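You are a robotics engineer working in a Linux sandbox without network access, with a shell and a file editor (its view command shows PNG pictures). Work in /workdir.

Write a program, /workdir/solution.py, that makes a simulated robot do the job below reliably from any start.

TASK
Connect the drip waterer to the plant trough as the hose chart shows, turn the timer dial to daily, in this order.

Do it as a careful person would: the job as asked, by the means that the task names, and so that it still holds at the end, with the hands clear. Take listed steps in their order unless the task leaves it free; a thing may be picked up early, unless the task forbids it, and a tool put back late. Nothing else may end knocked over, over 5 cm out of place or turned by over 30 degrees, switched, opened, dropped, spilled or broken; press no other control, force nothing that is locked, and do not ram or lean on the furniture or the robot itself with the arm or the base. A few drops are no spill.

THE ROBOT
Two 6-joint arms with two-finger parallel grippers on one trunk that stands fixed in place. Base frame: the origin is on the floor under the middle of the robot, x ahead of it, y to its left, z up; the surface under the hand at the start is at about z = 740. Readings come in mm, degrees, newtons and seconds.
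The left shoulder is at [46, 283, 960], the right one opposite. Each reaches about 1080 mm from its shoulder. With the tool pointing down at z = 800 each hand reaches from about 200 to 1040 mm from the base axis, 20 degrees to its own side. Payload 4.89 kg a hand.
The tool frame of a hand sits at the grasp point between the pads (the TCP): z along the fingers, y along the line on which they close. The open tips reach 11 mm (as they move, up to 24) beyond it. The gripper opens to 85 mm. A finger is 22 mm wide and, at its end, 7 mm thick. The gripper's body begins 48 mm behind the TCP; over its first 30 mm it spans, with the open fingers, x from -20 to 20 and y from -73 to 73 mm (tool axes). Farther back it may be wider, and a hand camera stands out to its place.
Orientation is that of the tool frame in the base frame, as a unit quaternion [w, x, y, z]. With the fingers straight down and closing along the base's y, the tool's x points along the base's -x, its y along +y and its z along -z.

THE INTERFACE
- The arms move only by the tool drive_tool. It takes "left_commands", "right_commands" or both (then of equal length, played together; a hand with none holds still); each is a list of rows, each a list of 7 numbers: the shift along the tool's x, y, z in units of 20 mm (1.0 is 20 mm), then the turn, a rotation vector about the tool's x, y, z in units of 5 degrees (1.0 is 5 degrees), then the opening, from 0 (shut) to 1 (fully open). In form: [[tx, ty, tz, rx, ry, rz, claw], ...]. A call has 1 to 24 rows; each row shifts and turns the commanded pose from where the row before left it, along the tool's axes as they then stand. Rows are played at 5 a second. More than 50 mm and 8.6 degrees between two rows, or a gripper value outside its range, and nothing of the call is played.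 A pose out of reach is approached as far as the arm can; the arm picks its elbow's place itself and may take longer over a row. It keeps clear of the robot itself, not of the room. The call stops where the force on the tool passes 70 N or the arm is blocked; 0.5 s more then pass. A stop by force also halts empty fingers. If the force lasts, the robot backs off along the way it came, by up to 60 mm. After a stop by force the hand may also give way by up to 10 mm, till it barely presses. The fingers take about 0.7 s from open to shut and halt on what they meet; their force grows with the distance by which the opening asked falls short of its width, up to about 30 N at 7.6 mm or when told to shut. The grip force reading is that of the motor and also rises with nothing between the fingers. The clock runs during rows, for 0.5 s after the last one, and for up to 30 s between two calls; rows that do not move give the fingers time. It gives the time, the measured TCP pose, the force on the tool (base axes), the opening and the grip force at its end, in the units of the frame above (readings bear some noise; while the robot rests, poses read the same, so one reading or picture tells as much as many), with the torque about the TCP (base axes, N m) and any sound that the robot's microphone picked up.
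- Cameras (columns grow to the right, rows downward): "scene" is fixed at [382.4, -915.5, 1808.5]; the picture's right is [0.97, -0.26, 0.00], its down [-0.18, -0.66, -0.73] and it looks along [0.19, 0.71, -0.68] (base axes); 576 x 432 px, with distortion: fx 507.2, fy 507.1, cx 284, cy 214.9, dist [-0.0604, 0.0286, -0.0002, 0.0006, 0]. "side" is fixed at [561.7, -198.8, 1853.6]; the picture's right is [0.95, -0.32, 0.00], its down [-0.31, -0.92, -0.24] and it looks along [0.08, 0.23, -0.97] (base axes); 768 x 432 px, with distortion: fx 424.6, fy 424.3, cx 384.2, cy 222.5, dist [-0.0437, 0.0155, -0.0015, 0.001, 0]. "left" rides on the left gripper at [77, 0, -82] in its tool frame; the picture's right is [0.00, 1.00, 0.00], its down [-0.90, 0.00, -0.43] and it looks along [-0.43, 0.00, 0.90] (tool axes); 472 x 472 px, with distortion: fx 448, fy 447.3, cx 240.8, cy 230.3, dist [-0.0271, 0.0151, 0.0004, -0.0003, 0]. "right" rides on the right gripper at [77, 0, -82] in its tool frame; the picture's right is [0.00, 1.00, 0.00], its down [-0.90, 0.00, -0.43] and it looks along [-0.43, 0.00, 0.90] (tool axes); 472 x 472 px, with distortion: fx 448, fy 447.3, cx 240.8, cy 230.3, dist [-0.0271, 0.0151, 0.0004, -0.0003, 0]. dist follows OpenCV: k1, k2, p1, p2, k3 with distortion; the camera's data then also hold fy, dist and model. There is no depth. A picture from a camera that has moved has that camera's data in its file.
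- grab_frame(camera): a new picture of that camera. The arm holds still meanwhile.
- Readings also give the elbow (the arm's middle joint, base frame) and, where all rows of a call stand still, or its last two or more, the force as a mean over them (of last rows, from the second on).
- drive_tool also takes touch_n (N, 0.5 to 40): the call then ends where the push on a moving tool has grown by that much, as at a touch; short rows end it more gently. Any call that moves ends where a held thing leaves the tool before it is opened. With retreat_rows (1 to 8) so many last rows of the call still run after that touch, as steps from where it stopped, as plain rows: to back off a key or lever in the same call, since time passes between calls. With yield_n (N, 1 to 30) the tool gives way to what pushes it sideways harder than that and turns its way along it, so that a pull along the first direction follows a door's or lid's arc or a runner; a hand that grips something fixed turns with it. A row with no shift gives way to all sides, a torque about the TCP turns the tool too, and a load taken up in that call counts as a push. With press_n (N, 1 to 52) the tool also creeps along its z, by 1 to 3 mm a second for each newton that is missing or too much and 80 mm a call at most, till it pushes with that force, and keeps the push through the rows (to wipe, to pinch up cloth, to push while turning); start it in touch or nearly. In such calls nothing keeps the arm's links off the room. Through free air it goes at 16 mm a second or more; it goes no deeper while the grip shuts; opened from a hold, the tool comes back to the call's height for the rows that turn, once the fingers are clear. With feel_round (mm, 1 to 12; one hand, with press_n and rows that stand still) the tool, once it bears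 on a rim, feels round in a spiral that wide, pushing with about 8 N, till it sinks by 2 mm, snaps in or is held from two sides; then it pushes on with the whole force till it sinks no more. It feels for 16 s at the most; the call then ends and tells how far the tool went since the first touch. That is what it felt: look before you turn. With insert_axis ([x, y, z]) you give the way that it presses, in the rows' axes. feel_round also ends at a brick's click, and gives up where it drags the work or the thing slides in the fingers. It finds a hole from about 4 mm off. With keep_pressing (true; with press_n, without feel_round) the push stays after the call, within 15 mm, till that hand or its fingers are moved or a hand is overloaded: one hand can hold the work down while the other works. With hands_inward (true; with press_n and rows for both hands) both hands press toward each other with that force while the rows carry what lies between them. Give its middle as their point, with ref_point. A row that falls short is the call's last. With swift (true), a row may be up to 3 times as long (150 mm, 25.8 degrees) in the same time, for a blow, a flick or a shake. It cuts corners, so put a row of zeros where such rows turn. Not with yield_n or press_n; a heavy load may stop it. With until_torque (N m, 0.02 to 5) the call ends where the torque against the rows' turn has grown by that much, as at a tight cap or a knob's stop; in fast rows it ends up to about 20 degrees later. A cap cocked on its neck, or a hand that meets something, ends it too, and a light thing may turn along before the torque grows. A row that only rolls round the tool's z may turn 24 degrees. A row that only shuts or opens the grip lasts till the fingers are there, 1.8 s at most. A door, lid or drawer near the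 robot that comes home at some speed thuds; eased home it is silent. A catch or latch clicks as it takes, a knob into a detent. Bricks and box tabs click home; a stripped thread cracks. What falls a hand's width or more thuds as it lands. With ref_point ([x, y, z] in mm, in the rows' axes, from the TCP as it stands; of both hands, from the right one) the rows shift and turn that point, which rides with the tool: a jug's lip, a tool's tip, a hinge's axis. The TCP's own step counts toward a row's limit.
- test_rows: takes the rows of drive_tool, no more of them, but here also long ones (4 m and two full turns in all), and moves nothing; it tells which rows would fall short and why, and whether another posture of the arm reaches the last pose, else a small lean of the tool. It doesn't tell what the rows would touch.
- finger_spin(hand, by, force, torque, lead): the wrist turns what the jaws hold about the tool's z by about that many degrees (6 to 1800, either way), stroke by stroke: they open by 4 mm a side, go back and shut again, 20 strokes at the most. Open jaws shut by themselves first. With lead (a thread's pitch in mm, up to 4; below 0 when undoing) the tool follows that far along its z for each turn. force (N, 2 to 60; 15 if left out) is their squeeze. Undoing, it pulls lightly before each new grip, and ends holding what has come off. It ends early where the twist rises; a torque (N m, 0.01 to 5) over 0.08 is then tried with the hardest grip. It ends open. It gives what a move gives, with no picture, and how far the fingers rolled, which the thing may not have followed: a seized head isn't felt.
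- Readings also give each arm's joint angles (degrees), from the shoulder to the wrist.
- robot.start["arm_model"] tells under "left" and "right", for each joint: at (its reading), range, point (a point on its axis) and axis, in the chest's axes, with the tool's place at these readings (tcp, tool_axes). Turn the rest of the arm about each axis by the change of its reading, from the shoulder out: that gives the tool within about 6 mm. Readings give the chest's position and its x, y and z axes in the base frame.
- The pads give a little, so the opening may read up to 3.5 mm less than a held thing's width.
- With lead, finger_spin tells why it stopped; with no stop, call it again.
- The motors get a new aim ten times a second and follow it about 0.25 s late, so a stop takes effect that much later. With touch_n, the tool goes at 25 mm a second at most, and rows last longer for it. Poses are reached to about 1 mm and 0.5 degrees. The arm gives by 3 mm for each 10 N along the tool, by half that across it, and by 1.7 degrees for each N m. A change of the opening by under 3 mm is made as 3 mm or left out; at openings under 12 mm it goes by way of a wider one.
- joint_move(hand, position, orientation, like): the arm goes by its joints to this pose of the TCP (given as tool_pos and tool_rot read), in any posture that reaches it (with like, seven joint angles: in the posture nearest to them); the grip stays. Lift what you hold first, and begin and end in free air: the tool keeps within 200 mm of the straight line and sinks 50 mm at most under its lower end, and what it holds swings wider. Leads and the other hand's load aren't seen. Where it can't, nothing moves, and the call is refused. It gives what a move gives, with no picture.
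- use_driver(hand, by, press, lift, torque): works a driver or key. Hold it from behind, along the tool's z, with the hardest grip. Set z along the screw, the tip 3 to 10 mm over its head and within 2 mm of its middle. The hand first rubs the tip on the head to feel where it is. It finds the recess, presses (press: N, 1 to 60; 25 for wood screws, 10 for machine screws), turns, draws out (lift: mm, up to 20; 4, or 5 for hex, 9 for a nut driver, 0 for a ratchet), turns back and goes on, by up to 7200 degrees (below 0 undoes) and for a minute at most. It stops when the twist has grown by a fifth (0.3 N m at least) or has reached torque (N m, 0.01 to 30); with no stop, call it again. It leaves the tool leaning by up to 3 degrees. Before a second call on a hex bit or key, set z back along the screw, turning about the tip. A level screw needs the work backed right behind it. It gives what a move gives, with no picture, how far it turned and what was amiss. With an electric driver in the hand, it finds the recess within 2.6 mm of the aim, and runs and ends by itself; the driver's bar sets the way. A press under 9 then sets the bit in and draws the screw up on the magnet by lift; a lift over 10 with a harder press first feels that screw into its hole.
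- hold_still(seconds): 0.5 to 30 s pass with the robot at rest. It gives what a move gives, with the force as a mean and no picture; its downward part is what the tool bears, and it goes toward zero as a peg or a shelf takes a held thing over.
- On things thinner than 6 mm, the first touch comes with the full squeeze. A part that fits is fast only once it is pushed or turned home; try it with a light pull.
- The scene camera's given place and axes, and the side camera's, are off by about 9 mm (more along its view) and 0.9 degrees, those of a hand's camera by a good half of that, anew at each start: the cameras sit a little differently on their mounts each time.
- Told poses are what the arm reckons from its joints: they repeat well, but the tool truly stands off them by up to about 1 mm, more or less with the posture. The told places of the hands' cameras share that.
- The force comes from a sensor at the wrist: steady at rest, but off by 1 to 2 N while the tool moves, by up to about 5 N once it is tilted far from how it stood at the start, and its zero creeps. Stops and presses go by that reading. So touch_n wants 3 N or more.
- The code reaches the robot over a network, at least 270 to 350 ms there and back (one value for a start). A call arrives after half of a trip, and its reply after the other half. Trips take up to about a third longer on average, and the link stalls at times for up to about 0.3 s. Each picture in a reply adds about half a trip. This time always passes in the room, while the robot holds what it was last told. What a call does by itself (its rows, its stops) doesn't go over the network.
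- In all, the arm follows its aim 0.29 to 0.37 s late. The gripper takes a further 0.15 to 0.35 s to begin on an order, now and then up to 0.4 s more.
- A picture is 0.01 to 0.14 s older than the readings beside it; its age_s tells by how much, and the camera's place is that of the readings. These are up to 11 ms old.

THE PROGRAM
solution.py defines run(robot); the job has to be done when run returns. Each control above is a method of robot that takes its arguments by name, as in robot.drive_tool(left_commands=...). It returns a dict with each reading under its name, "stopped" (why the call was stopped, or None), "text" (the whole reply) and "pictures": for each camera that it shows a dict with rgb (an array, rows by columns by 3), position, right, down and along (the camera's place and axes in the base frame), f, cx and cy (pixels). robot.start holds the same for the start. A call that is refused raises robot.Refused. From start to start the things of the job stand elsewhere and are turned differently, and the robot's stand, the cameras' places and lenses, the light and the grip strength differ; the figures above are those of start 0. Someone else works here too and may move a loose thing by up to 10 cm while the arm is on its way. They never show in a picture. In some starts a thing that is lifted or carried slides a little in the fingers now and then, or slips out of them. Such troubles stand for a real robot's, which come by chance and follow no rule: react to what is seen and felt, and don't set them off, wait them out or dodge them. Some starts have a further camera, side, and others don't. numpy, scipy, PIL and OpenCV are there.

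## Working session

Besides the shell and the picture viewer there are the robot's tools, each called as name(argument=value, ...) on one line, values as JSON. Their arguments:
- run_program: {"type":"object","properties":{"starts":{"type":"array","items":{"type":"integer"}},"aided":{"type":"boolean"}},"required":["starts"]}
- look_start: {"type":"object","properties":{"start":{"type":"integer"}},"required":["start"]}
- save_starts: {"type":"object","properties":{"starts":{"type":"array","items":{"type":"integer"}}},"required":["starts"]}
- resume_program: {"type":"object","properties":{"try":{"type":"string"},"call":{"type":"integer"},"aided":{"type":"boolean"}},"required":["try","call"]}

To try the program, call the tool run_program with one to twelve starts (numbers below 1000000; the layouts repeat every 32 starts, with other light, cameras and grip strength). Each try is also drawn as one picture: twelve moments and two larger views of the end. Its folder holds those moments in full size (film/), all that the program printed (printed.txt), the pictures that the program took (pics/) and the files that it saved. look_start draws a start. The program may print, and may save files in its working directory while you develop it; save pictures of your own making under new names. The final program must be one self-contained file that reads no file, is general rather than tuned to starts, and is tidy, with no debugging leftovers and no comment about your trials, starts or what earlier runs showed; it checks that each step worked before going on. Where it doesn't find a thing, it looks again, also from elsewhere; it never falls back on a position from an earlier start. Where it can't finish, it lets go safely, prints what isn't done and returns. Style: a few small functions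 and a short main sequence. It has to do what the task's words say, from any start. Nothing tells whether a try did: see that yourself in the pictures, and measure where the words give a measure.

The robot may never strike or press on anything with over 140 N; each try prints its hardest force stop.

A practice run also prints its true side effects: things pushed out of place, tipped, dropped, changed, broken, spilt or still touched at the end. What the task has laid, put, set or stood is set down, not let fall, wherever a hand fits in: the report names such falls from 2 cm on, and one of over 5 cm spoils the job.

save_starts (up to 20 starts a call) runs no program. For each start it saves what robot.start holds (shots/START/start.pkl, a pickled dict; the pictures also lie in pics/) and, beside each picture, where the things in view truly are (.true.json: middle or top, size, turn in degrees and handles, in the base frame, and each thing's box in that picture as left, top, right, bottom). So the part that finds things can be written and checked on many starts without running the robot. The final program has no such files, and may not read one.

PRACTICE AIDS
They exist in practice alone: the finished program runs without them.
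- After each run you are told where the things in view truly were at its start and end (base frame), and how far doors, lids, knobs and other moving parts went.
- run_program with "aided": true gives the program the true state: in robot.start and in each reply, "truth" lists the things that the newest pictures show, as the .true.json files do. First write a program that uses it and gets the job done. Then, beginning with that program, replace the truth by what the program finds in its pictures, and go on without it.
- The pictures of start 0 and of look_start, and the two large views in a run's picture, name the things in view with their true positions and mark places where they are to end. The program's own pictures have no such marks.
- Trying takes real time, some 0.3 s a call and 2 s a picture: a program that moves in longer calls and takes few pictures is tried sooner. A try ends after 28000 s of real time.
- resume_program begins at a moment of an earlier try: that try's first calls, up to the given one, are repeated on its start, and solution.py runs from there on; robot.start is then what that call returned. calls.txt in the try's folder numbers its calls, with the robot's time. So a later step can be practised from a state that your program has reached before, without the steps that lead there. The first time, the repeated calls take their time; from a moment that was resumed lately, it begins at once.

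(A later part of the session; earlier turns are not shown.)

View /workdir/view/a.png

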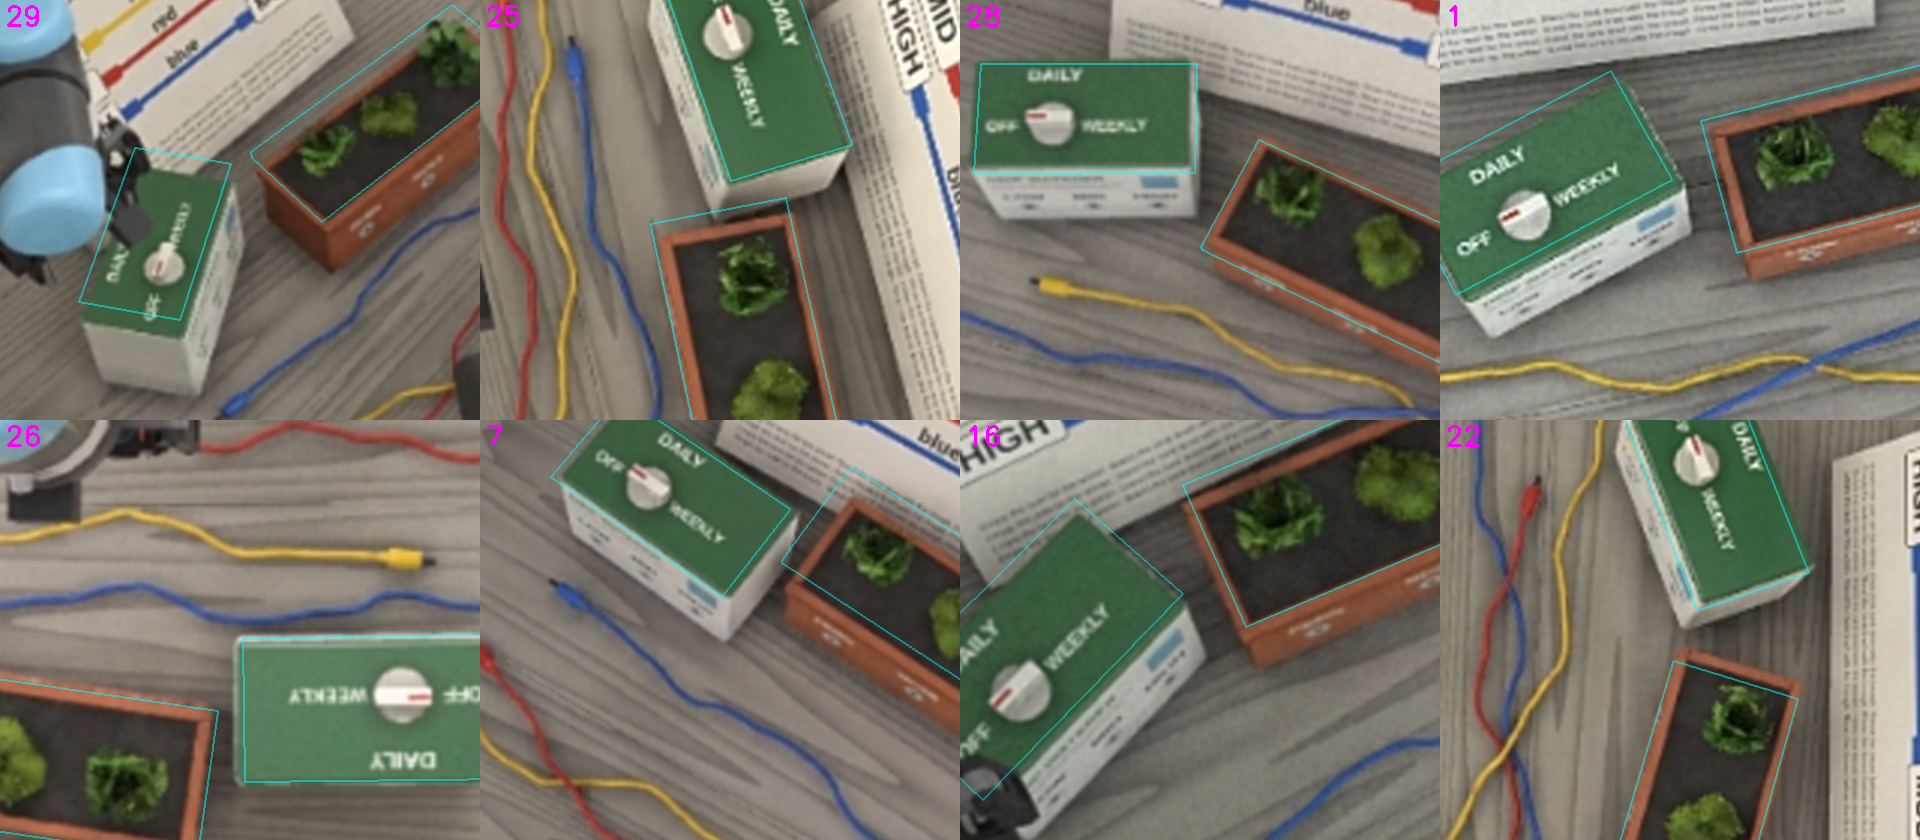

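```bash
cd /workdir && wc -l main.py && sed -n 1,400p main.py
```

```text
1105 main.py
"""Connects the drip waterer to the plant trough as the hose chart shows, then sets the timer to daily.

Lengths are in mm and angles in degrees. A hand's pose is [x, y, z, heading, tilt]: the point between
its finger tips, the level direction it faces (its camera trails behind) and how far the fingers lean
that way. Things on the bench have the axes ahead, left and up.
"""
import itertools
from collections import Counter
from dataclasses import dataclass, field

import cv2
import numpy as np
from scipy.optimize import least_squares, minimize
from scipy.spatial import cKDTree
from scipy.spatial.transform import Rotation

CHART = {"yellow": ("LOW", "IVY"), "red": ("MID", "FERN"), "blue": ("HIGH", "MOSS")}
PORTS = {"LOW": 62.0, "MID": 0.0, "HIGH": -62.0, "FERN": 95.0, "MOSS": 0.0, "IVY": -95.0}  # left of the middle
PAINTS = {"red": (-1, 9, 0.40), "yellow": (47, 8, 0.42), "blue": (222, 12, 0.38),
          "green": (139, 15, 0.22), "clay": (17, 7, 0.30)}  # hue, its tolerance, least saturation

BENCH = 740.0
PORT_HEIGHT = 38.0
DIAL = np.array([42.0, 24.0, 149.0])  # top of the dial's bar, from the foot of the waterer's face
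RADIUS = 7.5  # of a connector's body
NOSE_TIP, BODY_FRONT = 25.5, 12.5  # ahead of a connector's middle
HOSE_RADIUS = 3.2
TIP = 24.0  # finger tips beyond the TCP
WIDE, NARROW = 85.0, 25.0  # openings for looking and for reaching down
FINGERS = 18.0  # room that the two fingers take beside the opening
CARRY = BENCH + 51.0  # tips pass over plugged connectors
SAFE = BENCH + 185.0  # tips pass over the waterer and the plants
UP = np.array([0.0, 0.0, 1.0])


class Trouble(Exception):
    """A step did not work out."""


# ---------------------------------------------------------------- geometry

def axes_of(heading):
    return Rotation.from_euler("z", heading, degrees=True).as_matrix()


def tool_axes(poses):
    poses = np.asarray(poses, float)
    return Rotation.from_euler("ZY", np.stack([poses[..., 3], 180 - poses[..., 4]], -1), degrees=True).as_matrix()


def bearing(vector):
    return np.degrees(np.arctan2(vector[1], vector[0]))


def wrap(angle, about=0.0, period=360.0):
    return (angle - about + period / 2) % period - period / 2 + about


def shifted(pose, ahead=0.0, left=0.0, up=0.0):
    return np.r_[pose[:3] + axes_of(pose[3]) @ [ahead, left, up], pose[3:]]


def at_height(pose, z):
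    return np.r_[pose[:2], z, pose[3:]]


def steps_along(path, stride, swing):
    """The poses after the first of a path, cut into steps of at most this length and turn."""
    steps = []
    for a, b in zip(path, path[1:]):
        count = int(np.ceil(max(np.linalg.norm((b - a)[:3]) / stride, np.linalg.norm((b - a)[3:]) / swing, 1)))
        steps += list(np.linspace(a, b, count + 1)[1:])
    return np.array(steps)


def corners(box):
    return np.array(list(itertools.product(*box)), float)


def box_distance(points, box):
    box = np.asarray(box, float)
    beyond = np.maximum(box[:, 0] - points, points - box[:, 1])
    return np.linalg.norm(np.maximum(beyond, 0), axis=-1) + np.minimum(beyond.max(-1), 0)


def prism(*sections):
    """Corners of an eight-sided bar along the first axis, from (place, half width) pairs."""
    angles = np.radians(np.arange(22.5, 360, 45))
    ring = np.c_[np.zeros(8), np.cos(angles), np.sin(angles)] / np.cos(angles[0])
    return np.vstack([ring * half + [place, 0, 0] for place, half in sections])


def connector_edges():
    """Rows of points on the edges of a connector that show from above and behind."""
    rings = prism((NOSE_TIP, 2.75), (BODY_FRONT, RADIUS), (-11.5, RADIUS), (-13.5, 5.6), (-23.5, 3.9)).reshape(-1, 8, 3)
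    ends = [(ring[i], ring[i + 1]) for ring in rings for i in range(3)] + list(zip(rings[1, :4], rings[2, :4]))
    return np.array([np.linspace(a, b, 11)[2:-2] for a, b in ends])


def gripper_shell():
    """Points on the half opened gripper and its camera, from the finger tips, in tool axes."""
    pad = 19.0
    profiles = [[(11, pad + 7, 0), (11, pad + 14, -7), (11, pad + 14, -36), (15, pad + 31, -44), (12, 69, -92),
                 (12, 69, -104), (27, 30, -126), (27, 30, -230)],
                [(11, pad, 0), (18, 20, -62), (20, 20, -104), (38, 0, -126), (38, 0, -230)]]
    shell = [np.linspace(a, b, 6) * [x, y, 1] for line in profiles for a, b in zip(line, line[1:])
             for x in (1, -1) for y in (1, -1)]
    return np.vstack(shell + [corners([(-56, -44), (-16, 16), (-150, -108)]),
                              corners([(66, 88, 100), (-17, 17), (-140, -110)])])


CONNECTOR = (prism((-14.5, 6.0), (-13.0, RADIUS), (BODY_FRONT, RADIUS)), prism((-24.5, 3.6), (-14.0, 4.4)))
EDGES, SHELL = connector_edges(), gripper_shell()


@dataclass
class Device:
    """The waterer or the trough. Its origin is the foot of the middle of the face with the ports."""
    name: str
    paint: str
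    painted: list  # boxes whose outline shows the paint
    solids: list  # boxes to keep clear of
    ports: dict  # hose colour: port name
    place: np.ndarray = None  # x, y, heading
    outward: float = 1.0  # 1 if it stands left of the other device, else -1
    clicked: set = field(default_factory=set)
    tries: Counter = field(default_factory=Counter)

    def world(self, points, place=None):
        x, y, heading = self.place if place is None else place
        return np.asarray(points, float) @ axes_of(heading).T + [x, y, BENCH]

    def local(self, points):
        return (points - self.world([0, 0, 0])) @ axes_of(self.place[2])

    def port(self, colour, out=0.0, place=None):
        return self.world([-out, PORTS[self.ports[colour]], PORT_HEIGHT], place)

    def distance(self, points):
        plugs = [[(-60, 0), PORTS[self.ports[colour]] + np.array([-8, 8]), (0, 46)] for colour in self.clicked]
        local = self.local(points)
        return np.min([box_distance(local, box) for box in self.solids + plugs], axis=0)


def make_devices():
    waterer = Device("waterer", "green", [[(2, 108), (-98, 98), (130, 131)]],
                     [[(0, 110), (-100, 100), (-50, 130)], [(21, 63), (3, 45), (0, 150)]],
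                     {colour: names[0] for colour, names in CHART.items()})
    trough = Device("trough", "clay", [[(3, 113), (-150, 150), (0, 85)], [(0, 116), (-153, 153), (85, 95)]],
                    [[(-3, 113), (-153, 153), (-50, 96)], [(12, 113), (-150, 150), (0, 151)]],
                    {colour: names[1] for colour, names in CHART.items()})
    return waterer, trough


def clearance(poses, devices):
    """The least distance of the gripper from the devices over these poses."""
    poses = np.atleast_2d(poses)
    points = (tool_axes(poses) @ SHELL.T).transpose(0, 2, 1) + poses[:, None, :3]
    return min(device.distance(points).min() for device in devices)


def finger_room(pose, obstacles, span=NARROW + FINGERS):
    """The distance of the nearest obstacle point from the patch of bench that the fingers span."""
    local = ((obstacles - pose[:3]) @ axes_of(pose[3]))[:, :2]
    return box_distance(local, [(-12, 12), (-span / 2, span / 2)]).min(initial=100.0)


# ---------------------------------------------------------------- seeing

class View:
    """A picture with its camera, corrected by the camera's error on its mount."""

    def __init__(self, picture, mount=np.zeros(6), opening=None):
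        self.picture, self.opening = picture, opening
        told = np.array([picture["right"], picture["down"], picture["along"]], float)
        self.place = np.asarray(picture["position"], float) + mount[:3] @ told
        self.axes = Rotation.from_rotvec(mount[3:], degrees=True).as_matrix() @ told
        self.focal = np.array([picture["f"], picture.get("fy", picture["f"])], float)
        self.centre = np.array([picture["cx"], picture["cy"]], float)
        self.distortion = np.asarray(picture.get("dist", np.zeros(5)), float)
        self.hsv = None

    def project(self, points):
        seen = (np.asarray(points, float) - self.place) @ self.axes.T
        x, y = np.moveaxis(np.clip(seen[..., :2] / np.maximum(seen[..., 2:], 1.0), -4, 4), -1, 0)
        k1, k2, p1, p2, k3 = self.distortion
        r2 = np.minimum(x * x + y * y, 1.5)
        scale = 1 + r2 * (k1 + r2 * (k2 + r2 * k3))
        return np.stack([x * scale + 2 * p1 * x * y + p2 * (r2 + 2 * x * x),
                         y * scale + 2 * p2 * x * y + p1 * (r2 + 2 * y * y)], -1) * self.focal + self.centre

    def cast(self, pixels, z):
        """Where the pixels' rays meet the level plane at this height."""
        flat = (np.asarray(pixels, float).reshape(-1, 1, 2) - self.centre) / self.focal
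        if not len(flat):
            return np.zeros((0, 3))
        flat = cv2.undistortPoints(flat, np.eye(3), self.distortion).reshape(-1, 2)
        rays = np.c_[flat, np.ones(len(flat))] @ self.axes
        return self.place + rays * ((z - self.place[2]) / np.minimum(rays[:, 2:], -1e-3))

    def mask(self, paint, saturation=None):
        """Pixels of this paint, after balancing the light on the picture's grey parts."""
        if self.hsv is None:
            rgb = cv2.GaussianBlur(self.picture["rgb"].astype(np.float32), (0, 0), 0.6) + 1
            top = rgb.max(2)
            grey = rgb[(np.ptp(rgb, axis=2) < 0.27 * top) & (top > 60) & (top < 250)]
            cast = 3 * np.median(grey / grey.sum(1, keepdims=True), axis=0) if len(grey) else np.ones(3)
            self.hsv = cv2.cvtColor((rgb / cast / 255).astype(np.float32), cv2.COLOR_RGB2HSV)
        hue, tolerance, least = PAINTS[paint]
        return ((np.abs(wrap(self.hsv[..., 0] - hue)) < tolerance) & (self.hsv[..., 1] > (saturation or least))
                & (self.hsv[..., 2] > 0.1)).astype(np.uint8)

    def shows(self, pixels, margin=3):
        """Which pixels lie within the picture and off the hand's own fingers."""
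        column, row = np.moveaxis(np.asarray(pixels, float), -1, 0)
        rows, columns = self.picture["rgb"].shape[:2]
        inside = (np.minimum(column, row) >= margin) & (column < columns - margin) & (row < rows - margin)
        if self.opening is None:
            return inside
        gap = 3.3 * self.opening / 2 - 25 + np.maximum(row - 400, 0) * 0.5 * (self.opening > 60)
        return inside & ((row < (285 if self.opening > 60 else 255)) | (np.abs(column - self.centre[0]) < gap))

    def covered(self, points):
        """The mask of the convex outline of these points."""
        mask = np.zeros(self.picture["rgb"].shape[:2], np.uint8)
        return cv2.fillConvexPoly(mask, cv2.convexHull(np.round(self.project(points)).astype(np.int32)), 1)

    def fill(self, paint, points):
        """The share of the outline of these points that shows the paint, if only palely."""
        covered = self.covered(points)
        return (self.mask(paint, 0.3) & covered).sum() / max(covered.sum(), 1)

    def sample(self, points):
        """The brightness at a grid of points."""
        pixels = self.project(points).astype(np.float32)
        return cv2.remap(self.picture["rgb"].astype(np.float32).mean(2), pixels, None, cv2.INTER_LINEAR)


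def beyond_outline(pixels, vertices):
    """The pixels' signed distance from the convex outline of the vertices."""
    hull = vertices[cv2.convexHull(vertices.astype(np.float32), returnPoints=False).ravel()]
    edges = np.roll(hull, -1, axis=0) - hull
    normals = edges[:, ::-1] * [1, -1] / np.maximum(np.linalg.norm(edges, axis=1, keepdims=True), 1e-9)
    return (pixels @ normals.T - (hull * normals).sum(1)).max(1)


def fit_outline(view, edge, solids, start, spread):
    """Fits the outline of solids(values) to a mask's edge pixels, gently held to the start by the spread.

    Where the view may be cut off, the pixels only have to lie within the outline.
    Returns the values and which of the pixels agree with them."""
    floor = np.where(view.shows(edge), -np.inf, 0)

    def misfit(values):
        return np.maximum(np.min([beyond_outline(edge, view.project(s)) for s in solids(values)], axis=0) + 0.5, floor)

    def residuals(change, scale):
        error = misfit(start + change * spread)
        return np.r_[np.sign(error) * scale * np.sqrt(np.log1p((error / scale) ** 2)) / 2, change]

    change = np.zeros(len(start))
    for scale in (8.0, 1.2):
        change = least_squares(residuals, change, args=(scale,), max_nfev=40, xtol=1e-4, ftol=1e-4).x
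    return start + change * spread, np.abs(misfit(start + change * spread)) < 2.5


def blobs(mask, least):
    """The edge pixels of the mask's blobs of at least this area, the largest first."""
    contours = cv2.findContours(mask, cv2.RETR_EXTERNAL, cv2.CHAIN_APPROX_NONE)[0]
    contours = sorted((c for c in contours if cv2.contourArea(c) >= least), key=cv2.contourArea, reverse=True)
    return [contour[:, 0].astype(float) for contour in contours]


def paint_blobs(view, device):
    return blobs(cv2.morphologyEx(view.mask(device.paint), cv2.MORPH_OPEN, np.ones((2, 2), np.uint8)), 60)


def footprint(view, edge, device):
    """The middle and the area of a blob, taken to lie at the height of the device's paint."""
    z = BENCH + np.mean([box[2] for box in device.painted])
    moments = cv2.moments(cv2.convexHull(view.cast(edge, z)[:, :2].astype(np.float32)))
    area = max(moments["m00"], 1e-6)
    return np.array([moments["m10"], moments["m01"]]) / area, area


def likely_spots(views, device):
    """Places within reach where the pictures show the device's paint, the best match in size first."""
    size = np.prod(np.ptp(device.painted[-1], axis=1)[:2]) * (1 + np.ptp(np.array(device.painted)[:, 2]) / 200)
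    spots = [footprint(view, edge, device) for view in views for edge in paint_blobs(view, device)]
    spots = [(abs(np.log(area / size)), spot) for spot, area in spots if spot[0] > 300 and np.hypot(*spot) < 1200]
    return [spot for misfit, spot in sorted(spots, key=lambda item: item[0]) if misfit < 2]


def locate_device(view, device):
    """Updates the device's place from its outline; false where the picture does not bear it out."""
    edges = paint_blobs(view, device)
    if not edges:
        return False
    edge = edges[0][beyond_outline(edges[0], edges[0]) > -1.5]
    if view.shows(edge).sum() < 150:
        return False
    shape = np.vstack([corners(box) for box in device.painted])
    middle = footprint(view, edges[0], device)[0]
    headings = device.place[2] + np.array([0, -35, 35])
    for start in [device.place] + [np.r_[middle - 55 * axes_of(h)[:2, 0], h] for h in headings]:
        place, agree = fit_outline(view, edge, lambda p: [device.world(shape + p[3] * UP, p[:3])], np.r_[start, 0],
                                   np.array([30.0, 30.0, 15.0, 1.0]))
        if agree[view.shows(edge)].mean() > 0.7:
            print('   locate', device.name, place.round(1), 'moved', (place[:3] - device.place).round(1), round(agree.mean(), 2), len(edge))  #D
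            device.place = place[:3]
            return True
    print('   locate FAILED', device.name, round(agree.mean(), 2))  #D
    return False


def find_hole(view, device, colour, reach):
    """The pixel of a port's open hole within reach of its expected place, or None."""
    grain, half = 0.4, 14
    span = np.arange(-half - int(reach / grain), half + int(reach / grain) + 1) * grain
    face = np.stack(np.meshgrid(span, span), -1) @ axes_of(device.place[2])[:, 1:].T + device.port(colour)
    patch = view.sample(face)
    radius = np.hypot(*np.mgrid[-half:half + 1, -half:half + 1]) * grain
    match = cv2.matchTemplate(patch, np.clip((radius - 3.0) / 1.5, 0, 1).astype(np.float32), cv2.TM_CCOEFF_NORMED)
    row, column = np.unravel_index(np.argmax(match), match.shape)
    found = patch[row:row + 2 * half + 1, column:column + 2 * half + 1]
    dark, light = found[radius < 2].mean(), np.median(found[(radius > 5) & (radius < 6.5)])
    print('   hole', device.ports[colour], round(float(match.max()), 2), round(float(dark / max(light, 1)), 2), span[[column + half, row + half]].round(1))  #D
    points = face[row:row + 2 * half + 1, column:column + 2 * half + 1]
    if match.max() < 0.7 or dark >= 0.65 * light or found.min() <= 0:
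        return None
    weight = np.clip(0.75 * light + 0.25 * dark - found, 0, 0.5 * (light - dark)) * (radius < 5.2)
    return view.project((points * weight[..., None]).sum((0, 1)) / weight.sum())


def bench_mask(view, colour, devices):
    """Pixels of a hose's colour that lie on the bench before or beside the devices, not on the chart."""
    mask = view.mask(colour)
    for device in devices:
        mask &= 1 - view.covered(device.world(np.vstack([corners(box) for box in device.solids]).clip([-9, -999, 0])))
    points = view.cast(np.c_[columns, rows], BENCH)
    behind = ((points - devices[0].world([0, 0, 0])) @ axes_of(bench_heading(devices)))[:, 0] > 130
    mask[rows[behind], columns[behind]] = 0
    return mask


def hose_points(view, mask):
    rows, columns = np.nonzero(cv2.morphologyEx(mask, cv2.MORPH_OPEN, np.ones((2, 2), np.uint8)))
    return view.cast(np.c_[columns, rows], BENCH + HOSE_RADIUS)


def connector_solids(middle, heading, pitch=0.0):
    axes = Rotation.from_euler("ZY", [heading, -pitch], degrees=True).as_matrix()
    return [solid @ axes.T + middle for solid in CONNECTOR]


def connector_edge(view, mask, middle, heading, slack):
    """The mask's edge pixels round a connector's body."""
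    edge = np.vstack([np.zeros((0, 2))] + blobs(mask, 20))
    body = view.project(connector_solids(middle, heading)[0])
    return edge[beyond_outline(edge, body) < slack * view.focal[0] / np.linalg.norm(middle - view.place)]


def find_connectors(view, mask):
    """Connectors that lie on the bench, as (x, y, heading of the nose): thick ends of the hose."""
    z = BENCH + RADIUS
    points = view.cast(np.c_[columns, rows], z)
    thickness = np.zeros(mask.shape, np.float32)
    thickness[rows, columns] = (points - view.place) @ view.axes[2] / view.focal[0]
    thickness *= cv2.distanceTransform(mask, cv2.DIST_L2, cv2.DIST_MASK_PRECISE) - 0.5
    found = []
    for core in blobs((thickness > 5.2).astype(np.uint8), 0):
        core = view.cast(core, z)
        middle = core.mean(0)
        distance = np.linalg.norm(points - middle, axis=1)
        tail = points[(distance > 21) & (distance < 32)]
        if len(tail) < 10 or np.linalg.norm(core - middle, axis=1).max() > 17:
            continue
        start = np.r_[middle[:2], bearing(middle - tail.mean(0))]
        edge = connector_edge(view, mask, middle, start[2], 6.0)
        if len(edge) < 20:
            continue
        place, agree = fit_outline(view, edge, lambda p: connector_solids([*p[:2], z], p[2]), start,
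                                   np.array([5.0, 5.0, 20.0]))
        body = connector_solids([*place[:2], z], place[2])[0]
        filled = mask[view.covered(body) > 0].mean() if view.shows(view.project(body), 0).all() else 0
        print('   connector', place.round(1), round(agree.mean(), 2), round(float(filled), 2))  #D
        if agree.mean() > 0.65 and filled > 0.75 and all(np.hypot(*(place - p)[:2]) > 10 for p in found):
            found.append(place)
    return found


def held_connector(view, pose, colour, expected):
    """How a connector sits in the fingers: its middle ahead, left and up of the tips, and its pitch.

    It is fitted by the contrast across its edges, as its glossy sides mirror the colours round it."""
    image = cv2.GaussianBlur(np.sqrt(view.picture["rgb"].astype(np.float32)), (0, 0), 0.6)
    weights = np.r_[[0.5] * 3, [1.5] * 3, np.ones(len(EDGES) - 6)]  # the port's hole can pass for the nose
```

```bash
cd /workdir && sed -n 400,800p main.py
```

```text
    def fit(seats):
        seats = np.atleast_2d(seats)
        pitched = Rotation.from_euler("y", -seats[:, 3:], degrees=True).as_matrix()
        points = np.einsum("sij,epj->sepi", pitched, EDGES) + seats[:, None, None, :3]
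        pixels = view.project(points @ axes_of(pose[3]).T + pose[:3])
        across = (pixels[:, :, -1:] - pixels[:, :, :1])[..., ::-1] * [1, -1]
        across /= np.linalg.norm(across, axis=-1, keepdims=True)
        sides = [cv2.remap(image, side.reshape(len(seats), -1, 2).astype(np.float32), None, cv2.INTER_LINEAR)
                 for side in (pixels + across, pixels - across)]
        contrast = np.linalg.norm((sides[0] - sides[1]).reshape(*pixels.shape[:3], 3).mean(2), axis=-1)
        return np.average(np.log1p(contrast), 1, weights) - (((seats - expected) / [25, 15, 10, 55]) ** 2).sum(1)

    grid = corners([np.arange(-8, 8, 0.25), np.arange(-1.5, 2, 0.5), [0], np.arange(-18, 19, 2)]) + expected
    start = grid[np.argmax(fit(grid))]
    simplex = start + np.vstack([np.zeros(4), np.diag([0.3, 0.3, 0.3, 1.0])])
    best = minimize(lambda seat: -fit(seat)[0], start, method="Nelder-Mead", options={"initial_simplex": simplex})
    body = connector_solids(shifted(pose, *best.x[:3])[:3], pose[3], best.x[3])[0]
    print('   held', colour, 'expected', expected.round(1), 'seat', best.x.round(1), round(-best.fun, 2), round(float(np.median(fit(grid))), 2), view.fill(colour, body).round(2))  #D
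    if view.fill(colour, body) < 0.45 or -best.fun < 0.45:
        raise Trouble(f"the {colour} connector does not sit straight in the fingers")
    return best.x


def in_port(view, device, colour):
    """Whether the hose's connector shows at its port; where that is out of sight, whether it has clicked."""
    body = connector_solids(device.port(colour, BODY_FRONT + 2), device.place[2])[0]
    print('   in_port', colour, view.shows(view.project(body)).all(), view.fill(colour, body).round(2))  #D
    return view.fill(colour, body) > 0.5 or (colour in device.clicked and not view.shows(view.project(body)).all())


def dial_setting(view, waterer):
    """The dial's middle, and how far its red mark is turned clockwise from OFF."""
    top = waterer.world(DIAL)
    near = view.covered(top + prism((0, 27))[:, [1, 2, 0]])
    marks = blobs(view.mask("red") & near, 30)
    if not marks:
        raise Trouble("the dial's mark is not in sight")
    middle, sides, angle = cv2.minAreaRect(view.cast(marks[0], top[2])[:, :2].astype(np.float32))
    pointing = wrap(angle + 90 * (sides[1] > sides[0]), bearing(middle - top[:2]), 180.0)
    print('   dial', (np.r_[middle, top[2]] - top) @ axes_of(pointing), sides, wrap(waterer.place[2] + 90 - pointing))  #D
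    return top, wrap(waterer.place[2] + 90 - pointing)


# ---------------------------------------------------------------- moving

class Hand:
    """One arm with its gripper and camera."""

    def __init__(self, robot, side):
        self.robot, self.side, self.reading = robot, side, robot.start
        self.base = (np.array(robot.start["arm_model"][side]["point"][0]) + robot.start["chest position"])[:2]
        self.mount = np.zeros(6)
        self.opening, self.heading = WIDE, 0.0
        self.origin = None  # where it took what it holds
        self.idle = False  # its camera could not be calibrated

    def __getitem__(self, name):
        return np.array(self.reading[f"{self.side}_{name}"], float)

    def axes(self):
        return Rotation.from_quat(np.roll(self["tool_rot"], -1)).as_matrix()

    def pose(self):
        _, y, z = self.axes().T
        heading = wrap(bearing(y) - 90, self.heading)
        return np.r_[self["tool_pos"] + TIP * z, heading, np.degrees(np.arcsin(z @ axes_of(heading)[:, 0]))]

    def rows(self, steps):
        place, axes, rows = self["tool_pos"], self.axes(), []
        for step, turned in zip(steps, tool_axes(steps)):
            tcp = step[:3] - TIP * turned[:, 2]
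            turn = Rotation.from_matrix(axes.T @ turned).as_rotvec(degrees=True)
            rows.append([*((tcp - place) @ axes / 20).tolist(), *(turn / 5).tolist(), self.opening / WIDE])
            place, axes = tcp, turned
        return rows

    def still(self, count):
        return [[0.0] * 6 + [self.opening / WIDE]] * count

    def drive(self, rows, **options):
        """Plays the rows; returns why they were stopped, or None."""
        for first in range(0, len(rows), 24):
            self.reading = self.robot.drive_tool(**{f"{self.side}_commands": rows[first:first + 24]}, **options)
            extra = [l for l in self.reading['text'].split('\n') if not l.startswith(('left_', 'right_', 'left j', 'right j', 'clock', 'chest', 'stops so'))]  #D
            if extra and 'changed by as much' not in str(extra) and extra != ['heard: snap']: print('      ', self.reading['clock'], self.side, self.pose().round(1), self['wrist_force'], extra)  #D
            if self.reading["stopped"]:
                break
        self.heading = wrap(self.pose()[3], self.heading)
        return self.reading["stopped"]

    def move(self, *path, stride=40.0, swing=7.0, **options):
        """Goes through the poses in straight lines."""
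        steps = steps_along([self.pose(), *path], stride, swing)
        for part in np.array_split(steps, int(np.ceil(len(steps) / 24))):
            rows, self.heading = self.rows(part), part[len(part) // 2, 3]
            stopped = self.drive(rows, **options)
            if stopped:
                raise Trouble(stopped)
        miss = np.abs(self.pose() - path[-1])
        if miss[:3].max() > 6 or miss[3:].max() > 4:
            raise Trouble(f"the {self.side} hand fell short")

    def way_to(self, pose):
        """The way to a pose over the top of all that stands on the bench."""
        now = self.pose()
        return [at_height(now, max(now[2], SAFE)), at_height(pose, max(pose[2], SAFE)), pose]

    def go(self, pose):
        """Takes the way over the top, and comes down warily."""
        rise, above, _ = self.way_to(pose)
        self.move(rise, above)
        if pose[2] < above[2]:
            self.move(pose, stride=8.0, touch_n=8)

    def reaches(self, *path):
        """Whether the arm can follow the path with a little reach to spare."""
        path = [pose + np.r_[0.015 * (pose[:2] - self.base), 0, 0, 0] * (i > 0) for i, pose in enumerate(path)]
        steps = steps_along([self.pose(), *path], 900.0, 60.0)
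        reply = self.robot.test_rows(**{f"{self.side}_commands": self.rows(steps)})
        if f"{self.side} hand would fall short" in reply: print('   test', self.side, np.round(path[-1]), reply['text'][:160])  #D
        return f"{self.side} hand would fall short" not in reply

    def grip(self, opening):
        self.opening = opening
        self.drive(self.still(2))
        return self["grip_width"]

    def holds(self):
        return self.opening == 0 and self["grip_width"] > 2

    def sink(self, pose):
        """Sinks to the pose, slowly at the end, unless it touches something first; returns the height it got to."""
        steps = [steps_along([self.pose(), shifted(pose, up=8)], 4.0, 7.0), steps_along([shifted(pose, up=8), pose], 1, 7)]
        self.drive(self.rows(np.vstack(steps)), touch_n=4)
        return self.pose()[2]

    def look(self):
        return View(self.robot.grab_frame(camera=self.side)["pictures"][self.side], self.mount, self.opening)

    def strain(self, point):
        """How far a point lies from where this arm works best."""
        return abs(np.hypot(*(point[:2] - self.base)) - 580)

    def within_reach(self, pose):
        """The pose, drawn to where the arm is neither stretched out nor folded up."""
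        wrist = pose[:3] - 266 * tool_axes(pose)[:, 2]
        offset = wrist[:2] - self.base
        most = 90 + np.sqrt(max(790 ** 2 - (wrist[2] - 960) ** 2, 0))
        return pose + np.r_[offset * (np.clip(np.hypot(*offset), 330, most) / np.hypot(*offset) - 1), 0, 0, 0]

    def make_way(self, point):
        """Waits high up near its own base, swung outward as far as it takes to be clear of the point."""
        for angle in np.sign(self.base[1]) * np.array([10, 40, 70]):
            pose = np.r_[self.base + 340 * axes_of(angle)[:2, 0], BENCH + 420, angle, 0]
            if np.hypot(*(pose - np.r_[point[:2], 0, 0, 0])[:2]) > 520:
                break
        if np.linalg.norm((self.pose() - pose)[:3]) > 20:
            self.go(pose)


def hands_for(hands, point):
    return sorted((hand for hand in hands if not hand.idle), key=lambda hand: hand.strain(point))


def clear_for(hand, hands, point):
    for other in hands:
        if other is not hand:
            other.make_way(point)


def bench_heading(devices):
    """The way from the robot's side of the bench to the devices."""
    first, second = (device.place[:2] for device in devices)
    return wrap(bearing(first - second) + 90, bearing(first + second), 180.0)


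def look_down(hands, point, heading, tilt=-10.0, height=460.0):
    """A picture from straight above the point by the hand that is best placed, or None if none gets there."""
    pose = np.r_[point[:2], BENCH + height, heading, tilt]
    pose[:3] += tool_axes(pose) @ [-77, 0, 82 + TIP]
    for hand in hands_for(hands, pose):
        clear_for(hand, hands, pose)
        if hand.reaches(*hand.way_to(hand.within_reach(pose))):
            hand.opening = WIDE
            hand.go(hand.within_reach(pose))
            return hand.look()
    return None


# ---------------------------------------------------------------- finding the things

def search_device(hands, device, spots, heading):
    """Looks at the likely spots, then over the whole bench, till the device is found."""
    sweep = [np.array([x, y]) for x in (650.0, 850.0) for y in (250.0, -100.0, -450.0, -750.0)]
    spots = spots[:3] + sweep
    for _ in range(16):
        if not spots:
            break
        ahead = axes_of(heading)[:2, 0]
        spot = spots.pop(0)
        view = look_down(hands, spot - 190 * ahead, heading)
        if view is None:
            continue
        device.place = np.r_[spot - 55 * ahead, heading]
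        if locate_device(view, device):
            return
        spots = [seen for seen in likely_spots([view], device)[:1] if np.hypot(*(seen - spot)) > 50] + spots
    raise Trouble(f"the {device.name} was not found")


def relocate(hands, view, device, devices):
    """Updates the device's place from the picture; if it is not there, searches for it and breaks off the step."""
    if view is None or not locate_device(view, device):
        spots = likely_spots([view], device)[:1] if view else []
        search_device(hands, device, spots + [device.world([55, 0, 0])[:2]], bench_heading(devices))
        raise Trouble(f"the {device.name} was not where it had been")


def find_devices(robot, hands, devices):
    views = [View(picture) for picture in robot.start["pictures"].values()]
    spots = [likely_spots(views, device) for device in devices]
    heading = 0.0
    if all(spots):
        first, second = (found[0] for found in spots)
        heading = wrap(bearing(first - second) + 90, bearing(first + second), 180.0)
    for device, found in zip(devices, spots):
        search_device(hands, device, found, heading)
    for device, other in (devices, devices[::-1]):
        device.outward = -np.sign(device.local(other.world([0, 0, 0]))[1])


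def calibrate(hand, hands, device, devices):
    """Finds how the hand's camera sits on its mount, from several pictures of a device's ports."""
    clear_for(hand, hands, device.place)
    sightings = []
    for turn, out, height, tilt in ((0, 130, 260, 5), (30, 85, 185, 15), (-30, 85, 185, 15), (0, 60, 80, 20)):
        pose = shifted(np.r_[device.world([0, 0, height]), device.place[2] + turn, tilt], -out)
        if clearance(pose, devices) > 25 and hand.reaches(*hand.way_to(pose)):
            hand.go(pose)
            view = hand.look()
            holes = {colour: find_hole(view, device, colour, 20.0) for colour in CHART}
            sightings += [(view.picture, colour, pixel) for colour, pixel in holes.items() if pixel is not None]
    if len(sightings) < 6:
        raise Trouble(f"the ports of the {device.name} were not seen")

    def residuals(values):
        errors = [View(picture, values[:6]).project(device.port(colour, place=values[6:])) - pixel
                  for picture, colour, pixel in sightings]
        return np.r_[np.ravel(errors) / 0.5, values[:3] / [4, 4, 8], values[3:6] / 0.4]

    fit = least_squares(residuals, np.r_[np.zeros(6), device.place], loss="soft_l1", f_scale=2.0)
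    print('CALIB', hand.side, fit.x.round(2), 'was', device.place.round(1), len(sightings), 'rms', np.sqrt(np.mean(fit.fun[:-6] ** 2)).round(2) / 2)  #D
    hand.mount, device.place = fit.x[:6], fit.x[6:]


def prepare(hand, hands, devices):
    """Calibrates a hand at the device on its side. If that fails for one hand, the other works alone."""
    device = max(devices, key=lambda device: device.place[1] * hand.base[1])
    for _ in range(2):
        try:
            return calibrate(hand, hands, device, devices)
        except Trouble as trouble:
            print(f"Looking again: {trouble}.")
            search_device(hands, device, [device.world([55, 0, 0])[:2]], bench_heading(devices))
    hand.idle = True
    if all(other.idle for other in hands):
        raise Trouble("neither hand's camera could be calibrated")


@dataclass
class Hose:
    points: np.ndarray = field(default_factory=lambda: np.zeros((0, 3)))
    end: np.ndarray = None  # x, y and heading of its loose connector on the side in question
    in_port: bool = False


def loose_end(view, mask, colour, device, devices):
    """The connector in the picture that belongs into this device, or None."""
    other = next(d for d in devices if d is not device)
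    ends = find_connectors(view, mask)
    if colour in other.clicked:
        plugged = view.cast(view.project(other.port(colour, BODY_FRONT)), BENCH + RADIUS)[0]
        ends = [end for end in ends if np.hypot(*(end - plugged)[:2]) > 30]
    else:
        ends = [end for end in ends if np.hypot(*(end - device.place)[:2]) < np.hypot(*(end - other.place)[:2]) + 150]
    return min(ends, key=lambda end: np.hypot(*(end - device.place)[:2]), default=None)


def look_before(hands, device, devices, out, aside, turn, tilt):
    """A picture from above the bench before the device, or None."""
    heading = bench_heading(devices)
    point = device.world([0, 0, 0]) + axes_of(heading) @ [-out, aside * device.outward, 0]
    return look_down(hands, point, heading + turn * device.outward, tilt)


def survey(hands, device, devices):
    """Looks at the device and the hoses before it, from more places while loose ends are missing."""
    view = look_before(hands, device, devices, 160, 40, 0, -10)
    relocate(hands, view, device, devices)
    hoses = {colour: Hose(in_port=in_port(view, device, colour)) for colour in CHART}
    device.clicked = {colour for colour in device.clicked if hoses[colour].in_port}
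    loose = [colour for colour in CHART if not hoses[colour].in_port]
    for elsewhere in (None, (130, 90, 90, -5), (230, -80, 0, -15)):
        view = look_before(hands, device, devices, *elsewhere) if elsewhere else view
        for colour, hose in hoses.items() if view else ():
            mask = bench_mask(view, colour, devices)
            hose.points = np.vstack([hose.points, hose_points(view, mask)])
            if colour in loose and hose.end is None:
                hose.end = loose_end(view, mask, colour, device, devices)
        seen = [hoses[colour].end is not None for colour in loose]
        if all(seen) or (elsewhere and any(seen)):
            break
    return hoses


def other_hoses(hoses, colour):
    return np.vstack([hose.points for name, hose in hoses.items() if name != colour])


# ---------------------------------------------------------------- picking up and carrying

def grasp_pose(place, tilt, about):
    """The pose in which the lowest corner of the fingers meets the bench beside a thing at (x, y, heading)."""
    return np.r_[place[:2], BENCH + 11 * abs(np.sin(np.radians(tilt))), wrap(place[2], about), tilt]


def connector_grasp(end, tilt, about):
    return shifted(grasp_pose(end, tilt, about), -3.5)


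def look_closely(hand, pose, colour, devices, opening=NARROW):
    """Hovers over a grasp; returns the picture, the mask of this hose and the points of the others."""
    hand.opening = opening
    hand.go(shifted(pose, up=60))
    view = hand.look()
    others = np.vstack([hose_points(view, bench_mask(view, name, devices)) for name in CHART if name != colour])
    return view, bench_mask(view, colour, devices), others


def close_on(hand, least):
    """Shuts the fingers on a connector or a hose, which has to be at least this thick."""
    hand.origin = hand.pose()
    held = hand.grip(0.0)
    print('   held width', held)  #D
    if not least - 3.5 < held < 2 * RADIUS + 2:
        hand.grip(NARROW + 5)
        raise Trouble("the grasp missed")


def pinch(hand, grasp, least):
    """Feels for the bench, and takes what lies on it between the fingers."""
    hand.move(shifted(grasp, up=17), stride=15.0)
    touched = hand.sink(shifted(grasp, up=-4))
    print('   pinch: touched', round(touched - grasp[2], 1))  #D
    if touched > grasp[2] + 3.5:
        raise Trouble("the fingers came down on something")
    hand.move(at_height(grasp, max(touched, grasp[2] - 1) + 1.5))
    close_on(hand, least)


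def low_path(start, goal, devices):
    """A way at carrying height that keeps the hand and a held connector clear of the devices, or None."""
    start, goal = at_height(start, CARRY), at_height(goal, CARRY)
    back = np.r_[axes_of(bench_heading(devices))[:, 0], 0, 0]
    for first, last in ((0, 0), (30, 0), (60, 0), (60, 40), (110, 40)):
        path = [start, start - first * back, goal - last * back, goal]
        gaps = [min(clearance(step, devices), *(d.distance(shifted(step, NOSE_TIP + 3, up=12)[:3]) for d in devices))
                for step in [start, *steps_along(path, 15.0, 8.0)]]
        if min(gaps) > min(12.0, gaps[0] - 1, gaps[-1] - 1):
            return path
    return None


def carry(hand, goal, devices):
    """Carries a hose low over the others to above the goal, and stops where it snags."""
    path = low_path(hand.pose(), goal, devices)
    if path is None:
        raise Trouble("there is no clear way for the hose")
    hand.move(*path, stride=12.0, swing=5.0, touch_n=9)


def set_down(hand):
    """Sets down what the hand holds, and lifts the open fingers."""
    pose = hand.pose()
    if hand.holds() and pose[2] > BENCH + 10:
        hand.sink(shifted(grasp_pose(pose[[0, 1, 3]], pose[4], pose[3]), up=1.5))
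    if hand.opening == 0:
        hand.grip(NARROW)
    hand.move(hand.way_to(hand.pose())[0], stride=25.0)


def put_back(hand, devices):
    """Carries what the hand holds back to where it was taken."""
    if hand.holds() and np.hypot(*(hand.pose() - hand.origin)[:2]) > 5:
        carry(hand, hand.origin, devices)


def let_go(hands, devices):
    """Frees both hands safely, as far as that can be done."""
    for hand in hands:
```

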